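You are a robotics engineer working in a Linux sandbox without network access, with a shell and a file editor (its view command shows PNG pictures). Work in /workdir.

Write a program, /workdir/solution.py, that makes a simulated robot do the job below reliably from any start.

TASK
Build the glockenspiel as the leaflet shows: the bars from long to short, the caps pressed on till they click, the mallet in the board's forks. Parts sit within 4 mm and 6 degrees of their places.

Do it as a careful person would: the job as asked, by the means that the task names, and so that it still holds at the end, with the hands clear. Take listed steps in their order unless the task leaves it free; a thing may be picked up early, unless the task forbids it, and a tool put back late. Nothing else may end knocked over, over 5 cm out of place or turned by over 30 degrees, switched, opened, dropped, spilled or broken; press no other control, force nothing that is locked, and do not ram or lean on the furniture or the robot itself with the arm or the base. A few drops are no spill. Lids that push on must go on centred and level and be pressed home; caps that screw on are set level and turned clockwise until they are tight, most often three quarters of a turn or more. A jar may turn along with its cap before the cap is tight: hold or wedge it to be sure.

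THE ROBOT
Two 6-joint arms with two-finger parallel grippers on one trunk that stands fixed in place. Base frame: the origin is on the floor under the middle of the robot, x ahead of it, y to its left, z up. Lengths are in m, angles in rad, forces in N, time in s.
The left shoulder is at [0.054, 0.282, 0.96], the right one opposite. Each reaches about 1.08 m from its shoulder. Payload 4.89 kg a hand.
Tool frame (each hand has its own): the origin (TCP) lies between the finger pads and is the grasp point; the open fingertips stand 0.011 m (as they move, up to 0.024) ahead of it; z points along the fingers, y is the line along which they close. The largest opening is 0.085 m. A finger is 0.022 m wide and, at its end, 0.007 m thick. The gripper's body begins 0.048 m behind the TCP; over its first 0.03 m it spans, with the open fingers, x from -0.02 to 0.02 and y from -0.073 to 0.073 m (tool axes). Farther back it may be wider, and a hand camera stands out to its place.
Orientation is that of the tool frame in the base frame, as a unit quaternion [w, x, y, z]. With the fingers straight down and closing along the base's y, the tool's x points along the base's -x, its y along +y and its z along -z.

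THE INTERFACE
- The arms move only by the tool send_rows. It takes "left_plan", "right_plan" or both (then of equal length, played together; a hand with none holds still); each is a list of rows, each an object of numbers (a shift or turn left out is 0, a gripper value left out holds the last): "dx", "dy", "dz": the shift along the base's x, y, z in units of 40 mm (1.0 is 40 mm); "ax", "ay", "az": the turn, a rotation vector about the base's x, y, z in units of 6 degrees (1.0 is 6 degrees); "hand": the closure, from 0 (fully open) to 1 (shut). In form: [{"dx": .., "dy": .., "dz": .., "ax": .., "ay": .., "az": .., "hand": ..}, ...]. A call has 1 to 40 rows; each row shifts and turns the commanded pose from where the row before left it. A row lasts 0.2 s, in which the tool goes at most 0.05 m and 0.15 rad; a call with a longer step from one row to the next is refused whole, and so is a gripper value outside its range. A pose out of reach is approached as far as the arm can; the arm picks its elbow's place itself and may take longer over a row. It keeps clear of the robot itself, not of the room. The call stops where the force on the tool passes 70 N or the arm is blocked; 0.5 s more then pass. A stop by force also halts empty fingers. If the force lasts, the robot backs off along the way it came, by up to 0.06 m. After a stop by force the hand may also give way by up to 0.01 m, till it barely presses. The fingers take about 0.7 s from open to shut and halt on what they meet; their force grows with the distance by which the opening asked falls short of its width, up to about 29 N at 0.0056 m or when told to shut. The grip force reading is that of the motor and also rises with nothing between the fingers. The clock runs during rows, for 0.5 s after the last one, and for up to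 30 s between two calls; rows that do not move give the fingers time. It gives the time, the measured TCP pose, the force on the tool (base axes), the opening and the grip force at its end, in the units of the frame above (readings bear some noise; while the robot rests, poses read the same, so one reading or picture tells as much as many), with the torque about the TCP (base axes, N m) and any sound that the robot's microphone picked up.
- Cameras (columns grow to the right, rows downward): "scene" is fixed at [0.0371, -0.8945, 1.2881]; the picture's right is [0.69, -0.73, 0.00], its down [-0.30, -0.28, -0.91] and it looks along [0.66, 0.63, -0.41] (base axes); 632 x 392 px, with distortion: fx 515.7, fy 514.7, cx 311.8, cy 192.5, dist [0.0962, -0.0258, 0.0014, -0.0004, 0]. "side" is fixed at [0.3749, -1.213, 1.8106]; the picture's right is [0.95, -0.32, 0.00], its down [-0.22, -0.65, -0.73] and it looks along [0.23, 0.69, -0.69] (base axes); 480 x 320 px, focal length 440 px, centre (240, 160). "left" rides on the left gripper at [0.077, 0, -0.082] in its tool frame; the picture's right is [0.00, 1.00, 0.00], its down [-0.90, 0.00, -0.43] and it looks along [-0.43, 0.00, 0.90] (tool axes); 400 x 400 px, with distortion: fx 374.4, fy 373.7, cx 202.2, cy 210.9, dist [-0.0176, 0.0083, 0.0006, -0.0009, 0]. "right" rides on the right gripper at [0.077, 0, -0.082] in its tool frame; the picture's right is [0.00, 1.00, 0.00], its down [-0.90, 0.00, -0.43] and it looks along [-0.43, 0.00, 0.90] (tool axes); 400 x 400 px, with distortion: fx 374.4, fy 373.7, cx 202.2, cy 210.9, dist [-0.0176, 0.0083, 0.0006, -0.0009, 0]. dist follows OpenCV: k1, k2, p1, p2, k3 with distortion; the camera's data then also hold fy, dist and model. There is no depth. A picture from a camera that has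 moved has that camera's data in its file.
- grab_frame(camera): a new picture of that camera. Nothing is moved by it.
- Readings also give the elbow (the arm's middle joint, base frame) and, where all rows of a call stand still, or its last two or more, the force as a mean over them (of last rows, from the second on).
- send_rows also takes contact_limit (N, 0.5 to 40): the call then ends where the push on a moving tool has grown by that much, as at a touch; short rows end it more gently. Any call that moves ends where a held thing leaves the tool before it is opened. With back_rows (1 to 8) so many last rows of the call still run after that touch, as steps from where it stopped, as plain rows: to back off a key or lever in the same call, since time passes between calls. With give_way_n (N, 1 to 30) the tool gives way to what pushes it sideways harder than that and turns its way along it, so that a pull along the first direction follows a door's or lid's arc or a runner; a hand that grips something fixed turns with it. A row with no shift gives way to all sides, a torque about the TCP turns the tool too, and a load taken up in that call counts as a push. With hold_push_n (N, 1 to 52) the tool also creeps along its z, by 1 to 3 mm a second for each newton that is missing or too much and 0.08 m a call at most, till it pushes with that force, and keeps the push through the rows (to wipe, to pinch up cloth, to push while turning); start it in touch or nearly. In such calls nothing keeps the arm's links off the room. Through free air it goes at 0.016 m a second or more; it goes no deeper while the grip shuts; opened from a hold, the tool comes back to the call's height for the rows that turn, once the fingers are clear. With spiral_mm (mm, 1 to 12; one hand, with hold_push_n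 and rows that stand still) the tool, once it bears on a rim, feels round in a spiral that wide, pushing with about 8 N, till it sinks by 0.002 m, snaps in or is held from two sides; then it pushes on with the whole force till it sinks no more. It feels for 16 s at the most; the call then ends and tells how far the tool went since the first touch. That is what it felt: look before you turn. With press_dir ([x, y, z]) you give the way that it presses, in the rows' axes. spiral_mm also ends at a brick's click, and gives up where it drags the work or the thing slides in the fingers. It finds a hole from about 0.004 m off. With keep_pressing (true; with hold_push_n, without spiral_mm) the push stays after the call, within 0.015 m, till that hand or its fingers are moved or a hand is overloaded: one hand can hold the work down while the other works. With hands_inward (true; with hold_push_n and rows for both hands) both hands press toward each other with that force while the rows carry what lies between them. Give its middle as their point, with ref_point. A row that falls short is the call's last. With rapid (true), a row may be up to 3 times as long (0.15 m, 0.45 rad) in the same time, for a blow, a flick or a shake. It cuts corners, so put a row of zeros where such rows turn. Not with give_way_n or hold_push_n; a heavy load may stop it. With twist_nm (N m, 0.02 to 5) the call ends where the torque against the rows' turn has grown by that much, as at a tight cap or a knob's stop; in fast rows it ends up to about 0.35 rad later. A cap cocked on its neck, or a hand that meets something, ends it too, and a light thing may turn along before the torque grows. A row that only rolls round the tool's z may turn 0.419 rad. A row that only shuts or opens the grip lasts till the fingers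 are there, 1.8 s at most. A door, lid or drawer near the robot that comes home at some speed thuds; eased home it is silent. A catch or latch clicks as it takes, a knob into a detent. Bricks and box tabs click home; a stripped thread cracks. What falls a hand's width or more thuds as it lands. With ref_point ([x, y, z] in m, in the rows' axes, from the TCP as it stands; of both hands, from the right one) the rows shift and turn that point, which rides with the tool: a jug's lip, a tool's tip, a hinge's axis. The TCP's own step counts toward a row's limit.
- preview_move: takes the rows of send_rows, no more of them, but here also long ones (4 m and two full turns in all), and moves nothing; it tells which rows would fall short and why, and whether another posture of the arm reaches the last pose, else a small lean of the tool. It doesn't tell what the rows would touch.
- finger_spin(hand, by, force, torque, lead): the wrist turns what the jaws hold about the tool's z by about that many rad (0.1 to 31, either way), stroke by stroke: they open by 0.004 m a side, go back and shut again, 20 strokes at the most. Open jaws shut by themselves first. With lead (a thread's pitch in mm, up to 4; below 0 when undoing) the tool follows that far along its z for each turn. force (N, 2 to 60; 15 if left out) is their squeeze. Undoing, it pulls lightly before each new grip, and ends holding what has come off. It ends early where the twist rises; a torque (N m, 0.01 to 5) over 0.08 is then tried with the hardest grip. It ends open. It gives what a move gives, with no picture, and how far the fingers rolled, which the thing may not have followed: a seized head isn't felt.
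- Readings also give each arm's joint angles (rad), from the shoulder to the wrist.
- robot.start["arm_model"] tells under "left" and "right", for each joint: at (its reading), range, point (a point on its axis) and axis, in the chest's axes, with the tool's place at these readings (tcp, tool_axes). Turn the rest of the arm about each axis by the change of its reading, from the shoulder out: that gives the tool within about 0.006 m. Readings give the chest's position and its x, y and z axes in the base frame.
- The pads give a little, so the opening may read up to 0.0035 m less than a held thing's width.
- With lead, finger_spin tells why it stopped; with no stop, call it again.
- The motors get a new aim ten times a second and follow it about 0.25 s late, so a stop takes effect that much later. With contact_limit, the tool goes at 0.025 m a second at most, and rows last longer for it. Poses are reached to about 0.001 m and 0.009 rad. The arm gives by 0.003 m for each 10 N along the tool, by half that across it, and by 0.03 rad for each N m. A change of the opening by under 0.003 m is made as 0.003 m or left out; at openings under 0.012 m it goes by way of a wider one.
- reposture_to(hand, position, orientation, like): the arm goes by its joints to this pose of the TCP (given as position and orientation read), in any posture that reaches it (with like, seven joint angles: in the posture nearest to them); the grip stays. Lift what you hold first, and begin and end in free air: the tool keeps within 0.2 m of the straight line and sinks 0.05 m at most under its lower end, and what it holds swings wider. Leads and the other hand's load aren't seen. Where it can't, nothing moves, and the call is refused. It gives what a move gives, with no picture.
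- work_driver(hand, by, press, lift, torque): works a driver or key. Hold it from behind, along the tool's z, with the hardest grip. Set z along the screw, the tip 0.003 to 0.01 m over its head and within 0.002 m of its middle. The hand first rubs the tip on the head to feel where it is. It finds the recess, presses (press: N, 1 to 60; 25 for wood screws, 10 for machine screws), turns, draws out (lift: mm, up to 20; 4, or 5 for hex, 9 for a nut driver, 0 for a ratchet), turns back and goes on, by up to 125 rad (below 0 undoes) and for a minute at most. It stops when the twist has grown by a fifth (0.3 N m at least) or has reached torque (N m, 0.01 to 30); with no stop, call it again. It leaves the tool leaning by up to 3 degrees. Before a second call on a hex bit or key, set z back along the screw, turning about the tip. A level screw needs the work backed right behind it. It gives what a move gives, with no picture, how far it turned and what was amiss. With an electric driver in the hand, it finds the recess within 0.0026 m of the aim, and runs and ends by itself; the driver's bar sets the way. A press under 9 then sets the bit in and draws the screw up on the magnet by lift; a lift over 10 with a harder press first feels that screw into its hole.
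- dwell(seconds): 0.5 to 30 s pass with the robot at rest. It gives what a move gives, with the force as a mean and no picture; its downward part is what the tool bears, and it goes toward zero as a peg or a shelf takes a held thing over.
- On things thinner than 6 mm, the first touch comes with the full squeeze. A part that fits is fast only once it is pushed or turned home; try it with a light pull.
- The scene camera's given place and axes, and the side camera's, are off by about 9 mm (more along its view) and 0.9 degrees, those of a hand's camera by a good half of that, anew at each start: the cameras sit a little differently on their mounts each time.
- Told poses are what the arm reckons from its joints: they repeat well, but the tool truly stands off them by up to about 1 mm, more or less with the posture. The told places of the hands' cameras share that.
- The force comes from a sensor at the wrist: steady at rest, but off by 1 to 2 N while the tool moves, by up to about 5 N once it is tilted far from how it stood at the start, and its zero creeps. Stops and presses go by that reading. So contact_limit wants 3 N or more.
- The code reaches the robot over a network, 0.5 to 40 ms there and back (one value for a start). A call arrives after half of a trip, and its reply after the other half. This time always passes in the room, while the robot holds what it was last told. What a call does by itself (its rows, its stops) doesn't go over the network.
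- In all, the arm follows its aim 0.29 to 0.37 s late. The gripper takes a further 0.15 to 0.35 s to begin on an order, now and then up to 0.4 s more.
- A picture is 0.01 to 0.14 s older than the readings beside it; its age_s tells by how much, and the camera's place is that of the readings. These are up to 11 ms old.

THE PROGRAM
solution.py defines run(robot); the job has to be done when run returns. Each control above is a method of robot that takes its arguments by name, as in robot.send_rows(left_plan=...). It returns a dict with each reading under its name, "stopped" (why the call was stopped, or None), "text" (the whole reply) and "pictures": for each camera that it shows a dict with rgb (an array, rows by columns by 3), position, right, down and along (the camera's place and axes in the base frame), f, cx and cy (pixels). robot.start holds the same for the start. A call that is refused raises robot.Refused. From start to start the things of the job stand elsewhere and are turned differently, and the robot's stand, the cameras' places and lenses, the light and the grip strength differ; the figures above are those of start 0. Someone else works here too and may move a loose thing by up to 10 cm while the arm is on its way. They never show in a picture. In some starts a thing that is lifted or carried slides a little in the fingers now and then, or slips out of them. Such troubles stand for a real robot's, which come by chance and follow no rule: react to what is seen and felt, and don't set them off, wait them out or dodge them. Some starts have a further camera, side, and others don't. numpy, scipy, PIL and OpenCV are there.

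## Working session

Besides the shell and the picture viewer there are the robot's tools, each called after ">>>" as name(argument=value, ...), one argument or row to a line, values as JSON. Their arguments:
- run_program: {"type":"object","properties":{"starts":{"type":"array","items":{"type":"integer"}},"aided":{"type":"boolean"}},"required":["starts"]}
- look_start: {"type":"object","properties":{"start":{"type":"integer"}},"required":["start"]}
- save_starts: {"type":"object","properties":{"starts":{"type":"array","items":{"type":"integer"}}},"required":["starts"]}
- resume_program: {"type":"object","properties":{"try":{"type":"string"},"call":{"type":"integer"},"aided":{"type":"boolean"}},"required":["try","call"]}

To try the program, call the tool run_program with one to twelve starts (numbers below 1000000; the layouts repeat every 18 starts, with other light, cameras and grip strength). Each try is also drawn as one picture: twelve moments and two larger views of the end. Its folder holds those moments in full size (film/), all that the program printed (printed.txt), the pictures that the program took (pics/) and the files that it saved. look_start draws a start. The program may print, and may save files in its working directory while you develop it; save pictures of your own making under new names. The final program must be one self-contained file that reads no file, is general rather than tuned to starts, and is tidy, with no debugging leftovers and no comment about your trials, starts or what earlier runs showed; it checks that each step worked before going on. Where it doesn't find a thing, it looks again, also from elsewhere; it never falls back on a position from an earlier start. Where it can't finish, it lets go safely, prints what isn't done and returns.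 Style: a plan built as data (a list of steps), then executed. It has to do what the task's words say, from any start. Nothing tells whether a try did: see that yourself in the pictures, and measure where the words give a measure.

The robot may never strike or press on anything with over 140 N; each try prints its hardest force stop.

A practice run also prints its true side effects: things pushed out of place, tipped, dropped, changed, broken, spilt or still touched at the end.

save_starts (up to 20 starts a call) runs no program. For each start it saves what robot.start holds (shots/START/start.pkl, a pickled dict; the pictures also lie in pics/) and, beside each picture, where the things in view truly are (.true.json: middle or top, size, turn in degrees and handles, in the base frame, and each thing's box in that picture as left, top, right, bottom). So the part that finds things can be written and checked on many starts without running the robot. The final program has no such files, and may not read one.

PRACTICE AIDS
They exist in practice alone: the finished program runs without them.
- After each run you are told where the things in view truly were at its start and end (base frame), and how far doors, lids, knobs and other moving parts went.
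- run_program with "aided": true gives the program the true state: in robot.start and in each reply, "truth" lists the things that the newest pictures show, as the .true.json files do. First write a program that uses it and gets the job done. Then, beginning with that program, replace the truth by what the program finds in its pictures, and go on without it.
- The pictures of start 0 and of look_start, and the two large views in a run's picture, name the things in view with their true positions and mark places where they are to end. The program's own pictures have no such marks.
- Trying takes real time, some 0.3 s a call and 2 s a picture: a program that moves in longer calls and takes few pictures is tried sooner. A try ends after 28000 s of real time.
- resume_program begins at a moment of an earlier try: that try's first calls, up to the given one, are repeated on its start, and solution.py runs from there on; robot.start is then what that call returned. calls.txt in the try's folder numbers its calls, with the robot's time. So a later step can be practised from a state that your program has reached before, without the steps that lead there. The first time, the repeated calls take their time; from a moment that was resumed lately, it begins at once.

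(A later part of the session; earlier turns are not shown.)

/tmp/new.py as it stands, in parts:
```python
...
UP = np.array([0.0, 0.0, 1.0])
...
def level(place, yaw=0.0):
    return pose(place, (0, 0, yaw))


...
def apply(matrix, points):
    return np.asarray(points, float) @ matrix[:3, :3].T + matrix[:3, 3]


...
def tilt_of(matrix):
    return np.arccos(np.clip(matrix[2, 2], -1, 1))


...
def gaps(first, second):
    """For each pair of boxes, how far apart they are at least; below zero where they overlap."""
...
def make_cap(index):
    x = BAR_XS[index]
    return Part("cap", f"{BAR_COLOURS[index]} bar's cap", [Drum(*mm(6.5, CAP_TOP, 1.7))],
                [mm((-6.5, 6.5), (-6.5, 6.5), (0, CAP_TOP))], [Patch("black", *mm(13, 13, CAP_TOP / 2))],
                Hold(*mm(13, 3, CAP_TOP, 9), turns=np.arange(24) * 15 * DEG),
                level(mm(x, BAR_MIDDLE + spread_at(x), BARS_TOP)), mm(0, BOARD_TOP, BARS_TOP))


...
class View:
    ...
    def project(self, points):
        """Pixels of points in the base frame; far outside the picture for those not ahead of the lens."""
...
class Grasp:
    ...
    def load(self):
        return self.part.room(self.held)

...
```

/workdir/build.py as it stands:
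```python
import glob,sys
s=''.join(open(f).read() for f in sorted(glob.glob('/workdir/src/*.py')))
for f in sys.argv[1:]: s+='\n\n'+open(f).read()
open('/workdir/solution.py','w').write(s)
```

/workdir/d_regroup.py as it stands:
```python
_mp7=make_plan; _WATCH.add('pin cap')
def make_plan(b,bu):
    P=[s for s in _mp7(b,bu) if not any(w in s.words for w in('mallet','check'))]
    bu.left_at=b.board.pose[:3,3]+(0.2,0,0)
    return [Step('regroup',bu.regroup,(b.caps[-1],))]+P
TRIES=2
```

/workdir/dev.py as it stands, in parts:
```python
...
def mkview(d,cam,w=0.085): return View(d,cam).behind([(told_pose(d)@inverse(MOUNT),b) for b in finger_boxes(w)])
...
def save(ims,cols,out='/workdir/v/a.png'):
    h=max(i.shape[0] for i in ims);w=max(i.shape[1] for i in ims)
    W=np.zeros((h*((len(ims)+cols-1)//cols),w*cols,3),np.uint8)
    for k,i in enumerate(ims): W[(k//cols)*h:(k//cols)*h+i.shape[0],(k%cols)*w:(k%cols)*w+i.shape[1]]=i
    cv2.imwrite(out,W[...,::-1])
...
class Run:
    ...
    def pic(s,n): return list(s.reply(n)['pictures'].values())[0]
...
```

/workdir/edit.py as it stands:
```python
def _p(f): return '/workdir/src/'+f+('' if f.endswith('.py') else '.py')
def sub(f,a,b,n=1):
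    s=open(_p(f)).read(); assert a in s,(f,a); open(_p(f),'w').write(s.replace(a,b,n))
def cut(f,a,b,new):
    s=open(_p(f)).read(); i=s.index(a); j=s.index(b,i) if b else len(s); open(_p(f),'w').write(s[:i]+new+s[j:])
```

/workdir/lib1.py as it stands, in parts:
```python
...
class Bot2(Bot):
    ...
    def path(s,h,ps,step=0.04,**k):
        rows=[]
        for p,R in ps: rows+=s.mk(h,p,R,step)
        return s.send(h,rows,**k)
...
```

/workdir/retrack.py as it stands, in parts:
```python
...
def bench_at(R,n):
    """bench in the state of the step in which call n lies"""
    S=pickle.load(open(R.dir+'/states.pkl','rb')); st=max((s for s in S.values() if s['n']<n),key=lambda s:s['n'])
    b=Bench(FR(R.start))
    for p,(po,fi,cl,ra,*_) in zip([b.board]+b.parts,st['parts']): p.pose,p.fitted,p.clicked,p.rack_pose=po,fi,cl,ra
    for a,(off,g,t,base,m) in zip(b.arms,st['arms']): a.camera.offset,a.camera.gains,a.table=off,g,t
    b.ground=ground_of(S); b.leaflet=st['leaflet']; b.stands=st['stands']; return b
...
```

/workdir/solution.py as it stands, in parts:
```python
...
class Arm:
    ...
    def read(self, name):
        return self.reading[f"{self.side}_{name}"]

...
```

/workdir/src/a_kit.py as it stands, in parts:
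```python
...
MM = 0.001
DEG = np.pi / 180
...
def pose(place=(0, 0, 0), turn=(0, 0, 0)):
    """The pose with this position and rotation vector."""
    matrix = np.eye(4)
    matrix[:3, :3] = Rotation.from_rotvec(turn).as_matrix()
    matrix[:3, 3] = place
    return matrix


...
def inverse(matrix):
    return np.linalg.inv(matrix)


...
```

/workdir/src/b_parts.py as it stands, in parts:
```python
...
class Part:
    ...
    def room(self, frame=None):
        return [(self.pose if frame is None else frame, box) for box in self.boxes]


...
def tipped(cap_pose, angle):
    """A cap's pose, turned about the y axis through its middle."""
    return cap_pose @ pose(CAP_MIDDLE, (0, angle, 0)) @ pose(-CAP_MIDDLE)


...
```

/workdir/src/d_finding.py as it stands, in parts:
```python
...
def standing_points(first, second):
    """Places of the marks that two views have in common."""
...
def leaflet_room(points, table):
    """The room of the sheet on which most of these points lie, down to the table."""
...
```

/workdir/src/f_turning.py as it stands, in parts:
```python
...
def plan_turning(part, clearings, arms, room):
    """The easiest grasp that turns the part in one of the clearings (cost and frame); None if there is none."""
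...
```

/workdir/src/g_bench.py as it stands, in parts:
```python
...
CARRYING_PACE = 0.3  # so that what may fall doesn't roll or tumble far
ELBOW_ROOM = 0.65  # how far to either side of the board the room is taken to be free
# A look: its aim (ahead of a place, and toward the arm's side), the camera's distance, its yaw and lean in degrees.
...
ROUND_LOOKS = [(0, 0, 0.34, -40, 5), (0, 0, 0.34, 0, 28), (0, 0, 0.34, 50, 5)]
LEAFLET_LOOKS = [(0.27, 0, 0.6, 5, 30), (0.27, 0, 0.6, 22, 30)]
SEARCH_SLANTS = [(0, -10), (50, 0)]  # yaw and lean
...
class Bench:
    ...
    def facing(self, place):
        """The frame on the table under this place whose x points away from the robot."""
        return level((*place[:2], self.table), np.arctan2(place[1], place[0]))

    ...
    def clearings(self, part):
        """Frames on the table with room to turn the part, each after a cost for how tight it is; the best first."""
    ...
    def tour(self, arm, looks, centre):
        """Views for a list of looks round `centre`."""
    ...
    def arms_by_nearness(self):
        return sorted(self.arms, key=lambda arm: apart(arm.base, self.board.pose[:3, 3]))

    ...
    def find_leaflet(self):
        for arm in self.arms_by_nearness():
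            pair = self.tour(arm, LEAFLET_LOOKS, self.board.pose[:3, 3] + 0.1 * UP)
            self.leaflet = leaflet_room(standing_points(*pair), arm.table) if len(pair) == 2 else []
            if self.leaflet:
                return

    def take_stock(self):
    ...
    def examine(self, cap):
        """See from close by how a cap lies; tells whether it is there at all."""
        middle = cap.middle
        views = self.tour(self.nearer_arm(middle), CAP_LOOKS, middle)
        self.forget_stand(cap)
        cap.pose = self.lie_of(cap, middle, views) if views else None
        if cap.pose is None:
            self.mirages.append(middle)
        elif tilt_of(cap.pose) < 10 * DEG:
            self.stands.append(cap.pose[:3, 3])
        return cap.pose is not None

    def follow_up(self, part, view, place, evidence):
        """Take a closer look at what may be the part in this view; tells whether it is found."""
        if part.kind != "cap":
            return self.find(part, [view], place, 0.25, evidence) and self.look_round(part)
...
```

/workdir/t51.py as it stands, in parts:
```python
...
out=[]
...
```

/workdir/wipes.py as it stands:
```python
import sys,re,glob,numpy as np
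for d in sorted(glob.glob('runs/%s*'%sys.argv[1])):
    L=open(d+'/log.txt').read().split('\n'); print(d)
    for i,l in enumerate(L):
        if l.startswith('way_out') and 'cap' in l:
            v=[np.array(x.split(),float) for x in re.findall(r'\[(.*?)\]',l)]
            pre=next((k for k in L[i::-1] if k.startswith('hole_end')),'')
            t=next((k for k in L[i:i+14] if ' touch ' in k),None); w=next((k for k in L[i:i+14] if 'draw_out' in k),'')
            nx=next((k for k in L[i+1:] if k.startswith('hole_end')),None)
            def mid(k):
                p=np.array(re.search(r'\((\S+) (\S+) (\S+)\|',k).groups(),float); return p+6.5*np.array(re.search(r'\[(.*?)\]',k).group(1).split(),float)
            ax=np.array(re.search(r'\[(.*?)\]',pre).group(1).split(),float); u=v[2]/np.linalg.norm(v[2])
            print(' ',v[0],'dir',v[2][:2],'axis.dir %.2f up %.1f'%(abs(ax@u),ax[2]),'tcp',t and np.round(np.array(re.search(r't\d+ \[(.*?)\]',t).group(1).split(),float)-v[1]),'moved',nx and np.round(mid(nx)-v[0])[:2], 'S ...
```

View /workdir/v/a.png

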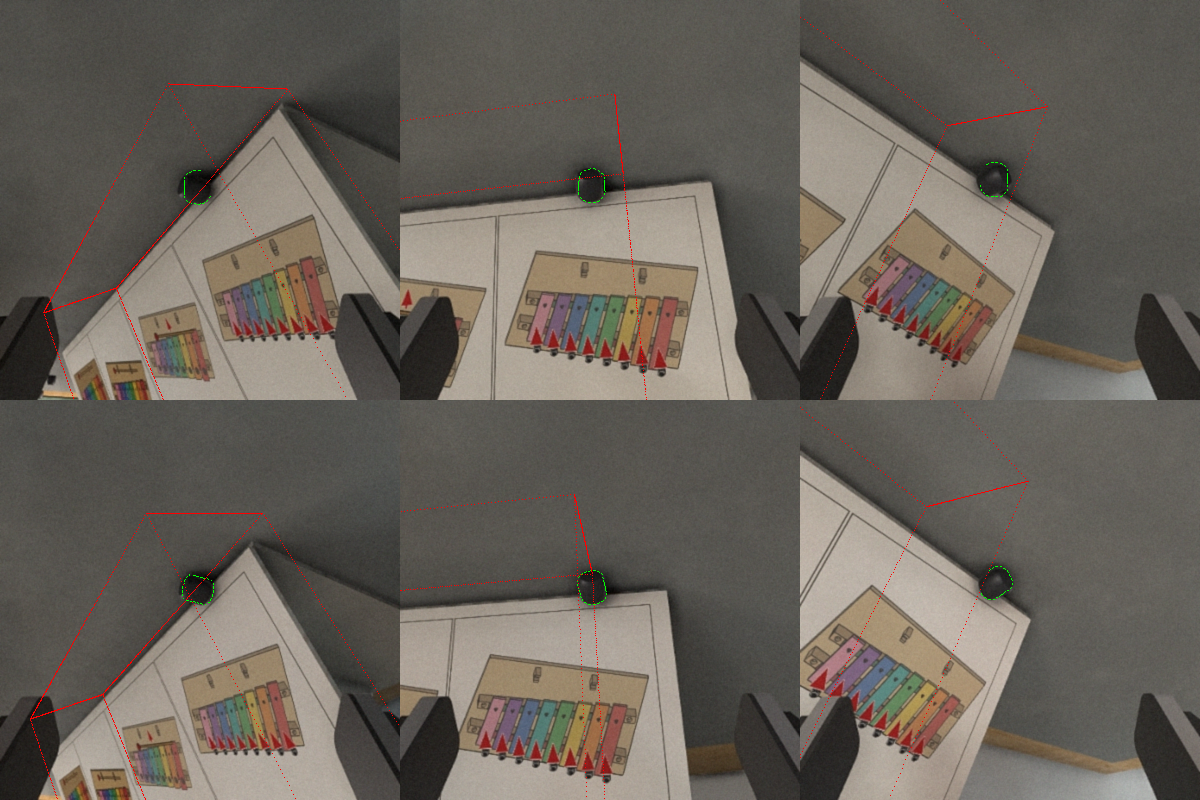

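```bash
cd /workdir && cat > t121.py <<'E'
from dev import *
rows=[]
for d in sorted(glob.glob('runs/0[345]*')):
    if not os.path.exists(d+'/states.pkl'): continue
    try: S=pickle.load(open(d+'/states.pkl','rb'))
    except Exception: continue
    if 'fit the red rail' not in S: continue
    st=S['fit the red rail']; lf=st['leaflet']; n=int(d.split('start')[1])
    if not lf: rows.append((n%18,n,None)); continue
    fr,b=lf[0]; B=st['parts'][0][0]; foot=apply(fr,[(b[0,0],b[1,0]+.05,0),(b[0,1],b[1,0]+.05,0)])
    caps=[p[0][:3,3] for p in st['parts'][11:19] if p[0] is not None]
    g=min(gaps([(level(c),make_cap(0).boxes[0])],lf).min() for c in caps)
    rows.append((n%18,n,np.ptp(b[0])*1000-40,np.ptp(b[1])*1000-70,np.degrees(tilt_of(fr)),np.round(foot[:,:2]*1000).astype(int).tolist(),g*1000))
import collections
by=collections.defaultdict(list)
for r in rows: by[r[0]].append(r)
for k in sorted(by):
    ok=[r for r in by[k] if r[2] is not None]
    print(k,'n',len(by[k]),'none',len(by[k])-len(ok),'W',sorted(int(r[2]) for r in ok),'H',[int(f([r[3] for r in ok])) for f in (min,max)] if ok else '','tilt',[int(f([r[4] for r in ok])) for f in (min,max)] if ok else '','capgap',int(min(r[6] for r in ok)) if ok else '')
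E
python3 t121.py; grep -n "def standing_points" -A24 src/*.py
```

```text
0 n 5 none 0 W [390, 395, 396, 402, 404] H [298, 303] tilt [59, 60] capgap 29
1 n 4 none 0 W [389, 390, 392, 399] H [302, 303] tilt [59, 60] capgap 127
2 n 5 none 0 W [390, 394, 395, 399, 412] H [302, 304] tilt [59, 60] capgap 18
3 n 6 none 0 W [363, 366, 368, 370, 376, 380] H [301, 305] tilt [59, 60] capgap 19
4 n 10 none 0 W [393, 395, 395, 395, 396, 399, 400, 400, 403, 407] H [297, 305] tilt [59, 60] capgap 72
5 n 9 none 0 W [389, 391, 393, 394, 395, 398, 400, 401, 404] H [301, 304] tilt [59, 60] capgap 35
6 n 7 none 0 W [389, 390, 390, 393, 393, 397, 400] H [302, 304] tilt [59, 60] capgap 38
7 n 6 none 0 W [388, 388, 390, 392, 399, 399] H [297, 305] tilt [59, 60] capgap 18
8 n 6 none 0 W [340, 359, 366, 366, 370, 376] H [298, 305] tilt [59, 60] capgap 43
9 n 11 none 0 W [389, 391, 392, 392, 396, 396, 397, 397, 397, 398, 399] H [300, 304] tilt [59, 60] capgap 135
10 n 6 none 0 W [390, 395, 397, 397, 398, 402] H [302, 307] tilt [59, 60] capgap 16
11 n 9 none 0 W [368, 373, 377, 382, 383, 386, 387, 391, 391] H [300, 304] tilt [59, 60] capgap 98
12 n 7 none 0 W [391, 391, 396, 396, 401, 401, 405] H [300, 302] tilt [59, 60] capgap 24
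13 n 6 none 0 W [392, 392, 395, 396, 397, 400] H [302, 305] tilt [59, 60] capgap 25
14 n 6 none 0 W [392, 394, 395, 398, 402, 403] H [301, 304] tilt [59, 60] capgap 29
15 n 6 none 0 W [393, 394, 395, 395, 396, 401] H [299, 303] tilt [59, 60] capgap 42
16 n 8 none 0 W [327, 330, 331, 334, 335, 342, 344, 347] H [297, 303] tilt [59, 60] capgap 19
17 n 5 none 0 W [387, 387, 389, 390, 392] H [302, 304] tilt [59, 60] capgap 159
src/d_finding.py:187:def standing_points(first, second):
src/d_finding.py-188-    """Places of the marks that two views have in common."""
src/d_finding.py-189-    sift = cv2.SIFT_create(contrastThreshold=0.02)
src/d_finding.py-190-    images = [cv2.resize(view.picture["rgb"], None, fx=2, fy=2, interpolation=cv2.INTER_CUBIC)
src/d_finding.py-191-              for view in (first, second)]
src/d_finding.py-192-    marks = [sift.detectAndCompute(image, None) for image in images]
src/d_finding.py-193-    if min(len(points) for points, _ in marks) < 10:
src/d_finding.py-194-        return np.zeros((0, 3))
src/d_finding.py-195-    pairs = [(a.queryIdx, a.trainIdx) for a, b in cv2.BFMatcher().knnMatch(marks[0][1], marks[1][1], k=2)
src/d_finding.py-196-             if a.distance < 0.75 * b.distance]
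src/d_finding.py-197-    rays = [view.rays(np.array([points[pair[k]].pt for pair in pairs]).reshape(-1, 2) / 2 - 0.25)
src/d_finding.py-198-            for k, (view, (points, _)) in enumerate(zip((first, second), marks))]
src/d_finding.py-199-    across, base = np.cross(*rays), second.eye - first.eye
src/d_finding.py-200-    depth = np.sum(np.cross(base, rays[1]) * across, axis=1) / np.sum(across ** 2, axis=1)
src/d_finding.py-201-    sound = (np.abs(unit(across) @ base) < 3 * MM) & (depth > 0.2) & (depth < 1.0)
src/d_finding.py-202-    return (first.eye + depth[:, None] * rays[0])[sound]
src/d_finding.py-203-
src/d_finding.py-204-
src/d_finding.py-205-def leaflet_room(points, table):
src/d_finding.py-206-    """The room of the sheet on which most of these points lie, down to the table."""
src/d_finding.py-207-    points = points[points[:, 2] > table + 30 * MM]
src/d_finding.py-208-    if len(points) < 20:
src/d_finding.py-209-        return []
src/d_finding.py-210-    triples = points[np.random.default_rng(0).integers(len(points), size=(200, 3))]
src/d_finding.py-211-    normals = unit(np.cross(triples[:, 1] - triples[:, 0], triples[:, 2] - triples[:, 0]))
```

```bash
cd /workdir && cat > t122.py <<'E'
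from retrack import *
R=Run('059'); b=bench_at(R,60); b.busy=b.arms[0]; cap=b.caps[-1]
for c in b.loose_caps: c.pose=None
lf=b.leaflet[0]; box=lf[1].copy(); box[0,0]-=0.06
for mid,yaw,tip in (((1.013,0.204),174,90),((1.013,0.204),165,90),((1.013,0.204),84,90),((1.013,0.204),0,180),((1.013,0.204),0,0),((1.0,0.08),174,90),((0.992,-0.01),174,90),((0.978,-0.14),174,90)):
    cap.pose=tipped(level((*mid,b.table),yaw*DEG),tip*DEG); out=[]
    for back in (0,2,4,6,8):
        b.leaflet=[(lf[0]@pose((0,0,-back*MM)),box)]
        g=plan_turning(cap,b.clearings(cap),b.arms,b.room(without=cap))
        out.append('%d:gap%.1f %s'%(back,gaps(cap.room(),b.leaflet).min()*1000,'-' if g is None else 'lean%.0f'%(180-np.degrees(tilt_of(cap.pose@inverse(g.held))))))
    print(mid,yaw,tip,out)
E
python3 t122.py; grep -n "def gaps" -A16 src/a_kit.py; grep -n "def make_cap" -A12 src/b_parts.py
```

```text
(1.013, 0.204) 174 90 ['0:gap-6.4 lean15', '2:gap-4.4 lean30', '4:gap-2.4 lean30', '6:gap-0.4 lean35', '8:gap1.6 lean35']
(1.013, 0.204) 165 90 ['0:gap-7.2 -', '2:gap-5.2 lean15', '4:gap-3.2 lean30', '6:gap-1.2 lean30', '8:gap0.8 lean35']
(1.013, 0.204) 84 90 ['0:gap-6.4 lean15', '2:gap-4.4 lean30', '4:gap-2.4 lean30', '6:gap-0.4 lean30', '8:gap1.6 lean30']
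(1.013, 0.204) 0 180 ['0:gap-6.9 -', '2:gap-4.9 lean15', '4:gap-2.9 lean30', '6:gap-0.9 lean35', '8:gap1.1 lean35']
(1.013, 0.204) 0 0 ['0:gap-6.9 -', '2:gap-4.9 lean15', '4:gap-2.9 lean30', '6:gap-0.9 lean30', '8:gap1.1 lean30']
(1.0, 0.08) 174 90 ['0:gap-5.7 lean40', '2:gap-3.7 lean40', '4:gap-1.7 lean35', '6:gap0.3 lean35', '8:gap2.3 lean35']
(0.992, -0.01) 174 90 ['0:gap-6.5 -', '2:gap-4.5 -', '4:gap-2.5 lean40', '6:gap-0.5 lean40', '8:gap1.5 lean40']
(0.978, -0.14) 174 90 ['0:gap-5.5 lean15', '2:gap-3.5 lean15', '4:gap-1.5 lean15', '6:gap0.5 lean15', '8:gap2.5 lean15']
99:def gaps(first, second):
100-    """For each pair of boxes, how far apart they are at least; below zero where they overlap."""
101-    (middle_a, axes_a, half_a), (middle_b, axes_b, half_b) = solids(first), solids(second)
102-    axes_a, axes_b = np.broadcast_arrays(axes_a[:, None], axes_b[None])
103-    crossed = np.cross(axes_a[:, :, :, None], axes_b[:, :, None]).reshape(len(first), len(second), 9, 3)
104-    axes = unit(np.concatenate([axes_a, axes_b, crossed + 1e-9], axis=2))
105-    spans = (np.abs(axes @ axes_a.swapaxes(2, 3)) @ half_a[:, None, :, None]
106-             + np.abs(axes @ axes_b.swapaxes(2, 3)) @ half_b[None, :, :, None])
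107-    return np.max(np.abs(axes @ (middle_b[None] - middle_a[:, None])[..., None]) - spans, axis=(2, 3))
108-
109-
110-def hidden(points, eye, room):
111-    """Which of the points the boxes hide from the eye."""
112-    if not room:
113-        return np.zeros(len(points), bool)
114-    middles, axes, halves = solids(room)
115-    start = np.einsum("bik,bk->bi", axes, eye - middles)[:, None]
129:def make_cap(index):
130-    x = BAR_XS[index]
131-    return Part("cap", f"{BAR_COLOURS[index]} bar's cap", [Drum(*mm(6.5, CAP_TOP, 1.7))],
132-                [mm((-6.5, 6.5), (-6.5, 6.5), (0, CAP_TOP))], [Patch("black", *mm(13, 13, CAP_TOP / 2))],
133-                Hold(*mm(13, 3, CAP_TOP, 9), turns=np.arange(24) * 15 * DEG),
134-                level(mm(x, BAR_MIDDLE + spread_at(x), BARS_TOP)), mm(0, BOARD_TOP, BARS_TOP))
135-
136-
137-def tipped(cap_pose, angle):
138-    """A cap's pose, turned about the y axis through its middle."""
139-    return cap_pose @ pose(CAP_MIDDLE, (0, angle, 0)) @ pose(-CAP_MIDDLE)
140-
141-
```

```bash
cd /workdir && cat > t123.py <<'E'
from retrack import *
ims=[]
for name in ('055_start232','049_start170'):
    R=Run(name); S=pickle.load(open(R.dir+'/states.pkl','rb')); a,z=S['find the leaflet']['n'],S['find the parts']['n']
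    ns=[n for n in sorted(R.png) if a<n<=z]; b=bench_at(R,z+1); side=list(R.rec[ns[0]-1][2]['pictures'])[0]; arm=b.arms[side=='right']
    vs=[mkview(R.pic(n),arm.camera) for n in ns]; P=standing_points(*vs[:2]); print(name,side,ns,len(P))
    for v in vs[:2]:
        im=np.ascontiguousarray(v.picture['rgb']).copy()
        for p in v.project(P): cv2.circle(im,tuple(int(x) for x in p),1,(255,0,0),-1)
        ims.append(im)
save(ims,2)
E
python3 t123.py
```

```text
055_start232 right [30, 32] 310
049_start170 left [31, 33] 409
```

View /workdir/v/a.png

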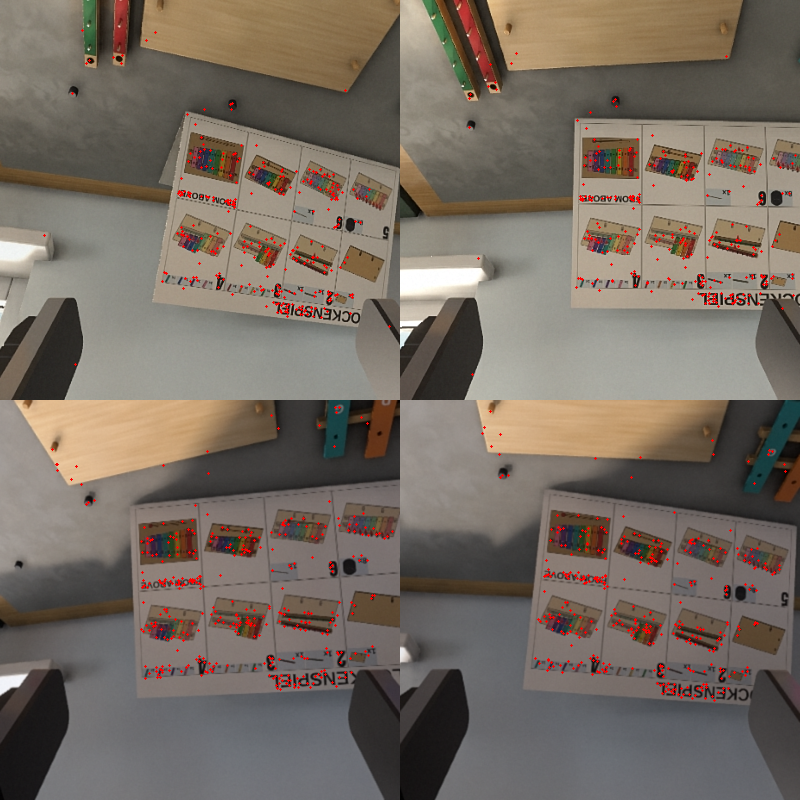

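```bash
cd /workdir && cp -r src src_bak_ctx12a && python3 - <<'E'
from edit import *
sub('g_bench.py','LEAFLET_LOOKS = [(0.27, 0, 0.6, 5, 30), (0.27, 0, 0.6, 22, 30)]','LEAFLET_LOOKS = [(0, 0, 0.6, 5, 30), (0, 0, 0.6, 22, 30)]')
sub('g_bench.py','''        for arm in self.arms_by_nearness():
            pair = self.tour(arm, LEAFLET_LOOKS, self.board.pose[:3, 3] + 0.1 * UP)
            self.leaflet = leaflet_room(standing_points(*pair), arm.table) if len(pair) == 2 else []
            if self.leaflet:
                return
''','''        """Look for the leaflet behind the board, and again at its middle unless all its width has shown."""
        aim, points = apply(self.facing(self.board.pose[:3, 3]), (0.27, 0, 0.1)), np.zeros((0, 3))
        near, far = self.arms_by_nearness()
        for arm in (near, near, far):
            pair = self.tour(arm, LEAFLET_LOOKS, aim)
            if len(pair) == 2:
                points = np.vstack([points, standing_points(*pair)])
            self.leaflet = leaflet_room(points, arm.table)
            for frame, box in self.leaflet:
                if np.ptp(box[0]) > LEAFLET_WIDTH:
                    return
                aim = frame[:3, 3]
''')
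sub('g_bench.py','''ELBOW_ROOM = 0.65''','''LEAFLET_WIDTH = 0.42
ELBOW_ROOM = 0.65''')
sub('g_bench.py','''        if cap.pose is None:
            self.mirages.append(middle)
        elif tilt_of(cap.pose) < 10 * DEG:
            self.stands.append(cap.pose[:3, 3])
        return cap.pose is not None
''','''        if cap.pose is None:
            self.mirages.append(middle)
            return False
        if tilt_of(cap.pose) < 10 * DEG:
            self.stands.append(cap.pose[:3, 3])
        for _, box in self.leaflet:  # its face can't be where a cap lies
            box[2, 1] = np.clip(box[2, 1] + gaps(cap.room(), self.leaflet).min() + MM, -3 * MM, box[2, 1])
        return True
''')
E
python3 mkresume.py 055_start231 "fit the orange bar's cap" 0 d_regroup.py
```

```text
055_start231 call 379
```

>>> resume_program(
  try="055_start231",
  call=379,
  aided=true,
)

```text
start 231: the program ran to its end; ended at 832 s after 135 calls; force stops 0; side effects: none; picture: runs/060_start231/film.png
truly, at the start (base frame, m): glockenspiel board middle [0.882, -0.096, 0.735], turned -105.0 degrees; red felted rail middle [0.805, -0.323, 0.739], turned -2.0 degrees; green felted rail middle [0.849, -0.373, 0.736], turned 2.0 degrees; red bar middle [0.73, 0.285, 0.734], turned -96.0 degrees; orange bar middle [0.908, 0.211, 0.734], turned -108.0 degrees; yellow bar middle [0.719, 0.175, 0.734], turned -96.0 degrees; green bar middle [0.943, 0.316, 0.734], turned -108.0 degrees; teal bar middle [0.891, 0.159, 0.734], turned -108.0 degrees; blue bar middle [0.735, 0.34, 0.734], turned -96.0 degrees; purple bar middle [0.926, 0.264, 0.734], turned -108.0 degrees; pink bar middle [0.725, 0.23, 0.734], turned -96.0 degrees; mallet middle [0.676,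 -0.18, 0.741], turned -98.0 degrees; pin cap middle [0.696, -0.417, 0.726], turned -54.0 degrees; pin cap middle [0.653, -0.375, 0.726], turned -25.0 degrees; pin cap middle [0.729, -0.471, 0.726], turned 100.0 degrees; pin cap middle [0.633, -0.318, 0.726], turned 139.0 degrees
truly, at the end (base frame, m): glockenspiel board middle [0.882, -0.096, 0.735], turned -105.0 degrees; red felted rail middle [0.935, -0.111, 0.748], turned 72.0 degrees; green felted rail middle [0.863, -0.09, 0.745], turned 78.0 degrees; red bar middle [0.929, 0.009, 0.753], turned -106.0 degrees; orange bar middle [0.921, -0.023, 0.753], turned -106.0 degrees; yellow bar middle [0.912, -0.053, 0.753], turned -106.0 degrees; green bar middle [0.904, -0.084, 0.753], turned -106.0 degrees; teal bar middle [0.895, -0.115, 0.753], turned -106.0 degrees; blue bar middle [0.887, -0.146, 0.753], turned -106.0 degrees; purple bar middle [0.878, -0.177, 0.753], turned -106.0 degrees; pink bar middle [0.87, -0.208, 0.753], turned -105.0 degrees; mallet middle [0.676, -0.18, 0.741], turned -98.0 degrees; pin cap middle [0.696, -0.417, 0.726], turned -54.0 degrees; pin cap middle [0.653, -0.375, 0.726], turned -25.0 degrees; pin cap middle [0.729, -0.471, 0.726], turned 100.0 degrees; pin cap middle [0.97, -0.004, 0.763], turned 168.0 degrees
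```

```bash
cd /workdir; grep -n "STEP\|TROUBLE\|way_out\|turning\|examined\|truth" runs/060_start231/log.txt | cut -c1-170 | head -60; python3 wipes.py 060
```

```text
1:STEP regroup after #0
144:examined #63 (875.9 -228.3 756.2|y0.0 t0.0) 0.44 False
181:examined #73 (951.9 -168.0 729.7|y0.0 t0.0) 0.78 True
182:turning NONE pink bar's cap (947.0 -173.7 736.2|y45.0 t90.0) 964 0.2s
183:way_out pink bar's cap [ 952. -169.  736.] [ 952. -169.  743.] [ 23. -23.   0.]
210:examined #85 (955.6 -172.2 729.7|y-0.0 t0.0) 0.94 True
211:turning NONE pink bar's cap (951.1 -176.6 736.2|y45.0 t90.0) 964 0.2s
212:way_out pink bar's cap [ 956. -172.  736.] [ 956. -172.  743.] [ 23. -23.   0.]
236:examined #97 (961.6 -177.4 729.7|y-0.0 t0.0) 0.95 True
237:turning pink bar's cap (956.8 -182.5 736.2|y45.0 t90.0) [0.71 0.71 0.  ] right pick (962.0 -178.2 756.9|y150.0 t165.0) drop (715.0 -358.3 747.7|y-96.2 t165.0) (715.0 
257:examined #115 (721.5 -361.5 728.7|y45.6 t90.3) 0.87 True
258:turning pink bar's cap (722.7 -360.3 726.7|y180.0 t90.0) [-1.  0. -0.] right pick (705.6 -360.3 747.3|y180.0 t145.0) drop (723.3 -377.8 744.4|y113.8 t125.0) (723.3 -3
278:examined #133 (715.8 -358.1 728.5|y-66.1 t0.4) 1.00 True
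280:STEP clear the hands after #133
runs/060_start231
  [ 952. -169.  736.] dir [ 23. -23.] axis.dir 0.00 up 0.0 tcp [ 9. -1. 24.] moved [ 4. -3.] 
  [ 956. -172.  736.] dir [ 23. -23.] axis.dir 0.00 up 0.0 tcp [ 4. -0. 24.] moved [ 5. -6.] 
```

```bash
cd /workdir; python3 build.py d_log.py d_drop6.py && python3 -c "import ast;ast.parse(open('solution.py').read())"
```

```text
(no output)
```

>>> run_program(
  starts=[237,242,245,250],
  aided=true,
)

```text
start 237: the program ran to its end; ended at 2000 s after 1143 calls; force stops 0; side effects: none; picture: runs/061_start237/film.png
truly, at the start (base frame, m): glockenspiel board middle [0.876, 0.009, 0.735], turned -96.0 degrees; red felted rail middle [0.829, -0.195, 0.739], turned -2.0 degrees; green felted rail middle [0.829, -0.28, 0.736], turned -3.0 degrees; red bar middle [0.722, 0.372, 0.734], turned -91.0 degrees; orange bar middle [0.936, 0.301, 0.734], turned -82.0 degrees; yellow bar middle [0.721, 0.262, 0.734], turned -91.0 degrees; green bar middle [0.92, 0.409, 0.734], turned -82.0 degrees; teal bar middle [0.944, 0.246, 0.734], turned -82.0 degrees; blue bar middle [0.723, 0.427, 0.734], turned -91.0 degrees; purple bar middle [0.928, 0.355, 0.734], turned -82.0 degrees; pink bar middle [0.722, 0.317, 0.734], turned -91.0 degrees; mallet middle [0.641, -0.063, 0.741], turned -92.0 degrees; pin cap middle [0.826, -0.364, 0.726], turned -106.0 degrees; pin cap middle [0.68, -0.343, 0.726], turned -58.0 degrees; pin cap middle [0.632, -0.232, 0.726], turned 86.0 degrees; pin cap middle [0.717, -0.36, 0.726], turned 79.0 degrees
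truly, at the end (base frame, m): glockenspiel board middle [0.877, 0.009, 0.735], turned -96.0 degrees; red felted rail middle [0.933, 0.004, 0.748], turned 81.0 degrees; green felted rail middle [0.857, 0.012, 0.745], turned 88.0 degrees; red bar middle [0.907, 0.121, 0.753], turned -96.0 degrees; orange bar middle [0.904, 0.088, 0.753], turned -96.0 degrees; yellow bar middle [0.9, 0.056, 0.753], turned -96.0 degrees; green bar middle [0.897, 0.024, 0.753], turned -96.0 degrees; teal bar middle [0.894, -0.007, 0.753], turned -96.0 degrees; blue bar middle [0.891, -0.039, 0.753], turned -96.0 degrees; purple bar middle [0.888, -0.072, 0.753], turned -95.0 degrees; pink bar middle [0.884, -0.103, 0.753], turned -96.0 degrees; mallet middle [0.641, -0.063, 0.741], turned -92.0 degrees; pin cap middle [0.936, 0.02, 0.763], turned 103.0 degrees; pin cap middle [0.921, -0.075, 0.763], turned -126.0 degrees; pin cap middle [0.941, 0.052, 0.763], turned 170.0 degrees; pin cap middle [0.926, -0.043, 0.763], turned 159.0 degrees
Trying to fit the red rail: it slipped out of the fingers.
Trying to fit the red bar's cap: (let go).
Trying to fit the orange bar's cap: (let go).
Trying to fit the yellow bar's cap: (let go).
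Trying to fit the green bar's cap: (let go).
Trying to fit the teal bar's cap: it slipped out of the fingers.
Trying to fit the teal bar's cap: it slipped out of the fingers.
Trying to fit the blue bar's cap: (let go).
Trying to fit the purple bar's cap: (let go).
Trying to fit the pink bar's cap: (let go).

start 242: the program ran to its end; ended at 1768 s after 1036 calls; force stops 0; side effects: none; picture: runs/061_start242/film.png
truly, at the start (base frame, m): glockenspiel board middle [0.837, 0.064, 0.735], turned -88.0 degrees; red felted rail middle [0.796, -0.376, 0.739], turned -1.0 degrees; green felted rail middle [0.821, -0.261, 0.736], turned -4.0 degrees; red bar middle [0.706, 0.38, 0.734], turned -89.0 degrees; orange bar middle [0.918, 0.352, 0.734], turned -91.0 degrees; yellow bar middle [0.709, 0.271, 0.734], turned -89.0 degrees; green bar middle [0.92, 0.462, 0.734], turned -91.0 degrees; teal bar middle [0.916, 0.297, 0.734], turned -91.0 degrees; blue bar middle [0.705, 0.435, 0.734], turned -89.0 degrees; purple bar middle [0.919, 0.407, 0.734], turned -91.0 degrees; pink bar middle [0.708, 0.326, 0.734], turned -89.0 degrees; mallet middle [0.648, 0.04, 0.741], turned -84.0 degrees; pin cap middle [0.874, -0.174, 0.726], turned -97.0 degrees; pin cap middle [0.713, -0.17, 0.726], turned -50.0 degrees; pin cap middle [0.758, -0.171, 0.726], turned 31.0 degrees; pin cap middle [0.703, -0.135, 0.726], turned 85.0 degrees
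truly, at the end (base frame, m): glockenspiel board middle [0.838, 0.064, 0.735], turned -88.0 degrees; red felted rail middle [0.894, 0.066, 0.748], turned 88.0 degrees; green felted rail middle [0.818, 0.064, 0.745], turned 95.0 degrees; red bar middle [0.853, 0.178, 0.753], turned -88.0 degrees; orange bar middle [0.854, 0.145, 0.753], turned -88.0 degrees; yellow bar middle [0.855, 0.114, 0.753], turned -88.0 degrees; green bar middle [0.856, 0.082, 0.753], turned -88.0 degrees; teal bar middle [0.857, 0.049, 0.753], turned -88.0 degrees; blue bar middle [0.858, 0.017, 0.753], turned -88.0 degrees; purple bar middle [0.859, -0.015, 0.753], turned -88.0 degrees; pink bar middle [0.86, -0.046, 0.753], turned -88.0 degrees; mallet middle [0.648, 0.04, 0.741], turned -84.0 degrees; pin cap middle [0.896, 0.147, 0.763], turned 139.0 degrees; pin cap middle [0.895, 0.082, 0.763], turned -62.0 degrees; pin cap middle [0.892, -0.014, 0.763], turned 80.0 degrees; pin cap middle [0.895, 0.114, 0.763], turned -20.0 degrees
Trying to fit the red bar's cap: (let go).
Trying to fit the orange bar's cap: (let go).
Trying to fit the yellow bar's cap: (let go).
Trying to fit the green bar's cap: (let go).
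Trying to fit the teal bar's cap: (let go).
Trying to fit the blue bar's cap: (let go).
Trying to fit the purple bar's cap: (let go).
Trying to fit the pink bar's cap: (let go).

start 245: the program ran to its end; ended at 2820 s after 1585 calls; force stops 0; side effects: none; picture: runs/061_start245/film.png
truly, at the start (base frame, m): glockenspiel board middle [0.813, 0.015, 0.735], turned -86.0 degrees; red felted rail middle [0.84, -0.196, 0.739], turned 175.0 degrees; green felted rail middle [0.764, -0.283, 0.736], turned 176.0 degrees; red bar middle [0.674, 0.335, 0.734], turned -91.0 degrees; orange bar middle [0.879, 0.273, 0.734], turned -91.0 degrees; yellow bar middle [0.671, 0.225, 0.734], turned -91.0 degrees; green bar middle [0.881, 0.383, 0.734], turned -91.0 degrees; teal bar middle [0.878, 0.218, 0.734], turned -91.0 degrees; blue bar middle [0.675, 0.39, 0.734], turned -91.0 degrees; purple bar middle [0.88, 0.328, 0.734], turned -91.0 degrees; pink bar middle [0.672, 0.28, 0.734], turned -91.0 degrees; mallet middle [0.623, 0.078, 0.741], turned -94.0 degrees; pin cap middle [0.697, -0.412, 0.726], turned -131.0 degrees; pin cap middle [0.626, -0.155, 0.726], turned 69.0 degrees; pin cap middle [0.877, -0.385, 0.726], turned -3.0 degrees; pin cap middle [0.633, -0.102, 0.726], turned 26.0 degrees
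truly, at the end (base frame, m): glockenspiel board middle [0.815, 0.015, 0.735], turned -86.0 degrees; red felted rail middle [0.871, 0.019, 0.748], turned -90.0 degrees; green felted rail middle [0.795, 0.015, 0.745], turned -83.0 degrees; red bar middle [0.826, 0.13, 0.753], turned -86.0 degrees; orange bar middle [0.828, 0.097, 0.753], turned -87.0 degrees; yellow bar middle [0.83, 0.065, 0.753], turned -86.0 degrees; green bar middle [0.832, 0.033, 0.753], turned -86.0 degrees; teal bar middle [0.834, 0.002, 0.753], turned -87.0 degrees; blue bar middle [0.836, -0.031, 0.753], turned -87.0 degrees; purple bar middle [0.838, -0.062, 0.753], turned -86.0 degrees; pink bar middle [0.84, -0.095, 0.753], turned -87.0 degrees; mallet middle [0.623, 0.078, 0.741], turned -94.0 degrees; pin cap middle [0.871, -0.029, 0.763], turned -164.0 degrees; pin cap middle [0.87, 0.1, 0.763], turned -17.0 degrees; pin cap middle [0.871, 0.036, 0.763], turned 133.0 degrees; pin cap middle [0.87, 0.132, 0.763], turned -36.0 degrees
Trying to fit the red bar's cap: (let go).
Trying to fit the orange bar's cap: (let go).
Trying to fit the yellow bar's cap: (let go).
Trying to fit the green bar's cap: (let go).
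Trying to fit the teal bar's cap: (let go).
Trying to fit the blue bar's cap: (let go).
Trying to fit the purple bar's cap: (let go).
Leaving a cap for later: there is no room for the fingertips.
Trying to fit the purple bar's cap: the fingers didn't shut on the purple bar's cap.
Leaving a cap for later: there is no room for the fingertips.
Trying to fit the pink bar's cap: there is no room for the fingertips.
Leaving a cap for later: there is no room for the fingertips.
Trying to fit the pink bar's cap: there is no room for the fingertips.
Leaving a cap for later: there is no room for the fingertips.
Trying to fit the pink bar's cap: there is no room for the fingertips.
Leaving a cap for later: there is no room for the fingertips.
Trying to fit the pink bar's cap: there is no room for the fingertips.
Leaving a cap for later: there is no room for the fingertips.
Trying to fit the pink bar's cap: there is no room for the fingertips.
Leaving a cap for later: there is no room for the fingertips.
Trying to fit the pink bar's cap: there is no room for the fingertips.
Leaving a cap for later: there is no room for the fingertips.
Trying to fit the pink bar's cap: there is no room for the fingertips.
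Not done: fit the pink bar's cap; press the pink bar's cap home

start 250: the program ran to its end; ended at 2328 s after 1330 calls; force stops 0; side effects: none; picture: runs/061_start250/film.png
truly, at the start (base frame, m): glockenspiel board middle [0.777, -0.079, 0.735], turned -91.0 degrees; red felted rail middle [0.766, -0.26, 0.739], turned 0.0 degrees; green felted rail middle [0.777, -0.297, 0.736], turned 0.0 degrees; red bar middle [0.666, 0.275, 0.734], turned -90.0 degrees; orange bar middle [0.869, 0.257, 0.734], turned -117.0 degrees; yellow bar middle [0.665, 0.165, 0.734], turned -90.0 degrees; green bar middle [0.918, 0.355, 0.734], turned -117.0 degrees; teal bar middle [0.844, 0.207, 0.734], turned -117.0 degrees; blue bar middle [0.667, 0.33, 0.734], turned -90.0 degrees; purple bar middle [0.893, 0.306, 0.734], turned -117.0 degrees; pink bar middle [0.666, 0.22, 0.734], turned -90.0 degrees; mallet middle [0.609, -0.029, 0.741], turned -84.0 degrees; pin cap middle [0.786, -0.355, 0.726], turned -26.0 degrees; pin cap middle [0.983, -0.326, 0.726], turned -72.0 degrees; pin cap middle [0.953, -0.086, 0.726], turned 126.0 degrees; pin cap middle [0.731, -0.433, 0.726], turned 84.0 degrees
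truly, at the end (base frame, m): glockenspiel board middle [0.778, -0.079, 0.735], turned -91.0 degrees; red felted rail middle [0.834, -0.08, 0.748], turned 86.0 degrees; green felted rail middle [0.759, -0.078, 0.745], turned 92.0 degrees; red bar middle [0.799, 0.034, 0.753], turned -91.0 degrees; orange bar middle [0.799, 0.001, 0.753], turned -91.0 degrees; yellow bar middle [0.798, -0.031, 0.753], turned -91.0 degrees; green bar middle [0.798, -0.063, 0.753], turned -91.0 degrees; teal bar middle [0.797, -0.095, 0.753], turned -91.0 degrees; blue bar middle [0.797, -0.127, 0.753], turned -91.0 degrees; purple bar middle [0.796, -0.159, 0.753], turned -91.0 degrees; pink bar middle [0.795, -0.191, 0.753], turned -91.0 degrees; mallet middle [0.609, -0.029, 0.741], turned -84.0 degrees; pin cap middle [0.838, -0.032, 0.763], turned 54.0 degrees; pin cap middle [0.831, -0.128, 0.763], turned 174.0 degrees; pin cap middle [0.84, 0.0, 0.763], turned -154.0 degrees; pin cap middle [0.828, -0.16, 0.763], turned 175.0 degrees
Trying to fit the red rail: it slipped out of the fingers.
Trying to fit the green rail: the green rail isn't in the hand.
Trying to fit the yellow bar: it slipped out of the fingers.
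Trying to fit the red bar's cap: (let go).
Trying to fit the orange bar's cap: (let go).
Trying to fit the yellow bar's cap: (let go).
Trying to fit the green bar's cap: (let go).
Leaving a cap for later: the fingers didn't shut on the pink bar's cap.
Trying to fit the teal bar's cap: (let go).
Leaving a cap for later: the fingers didn't shut on the pink bar's cap.
Trying to fit the blue bar's cap: (let go).
Trying to fit the purple bar's cap: (let go).
Trying to fit the pink bar's cap: (let go).
```

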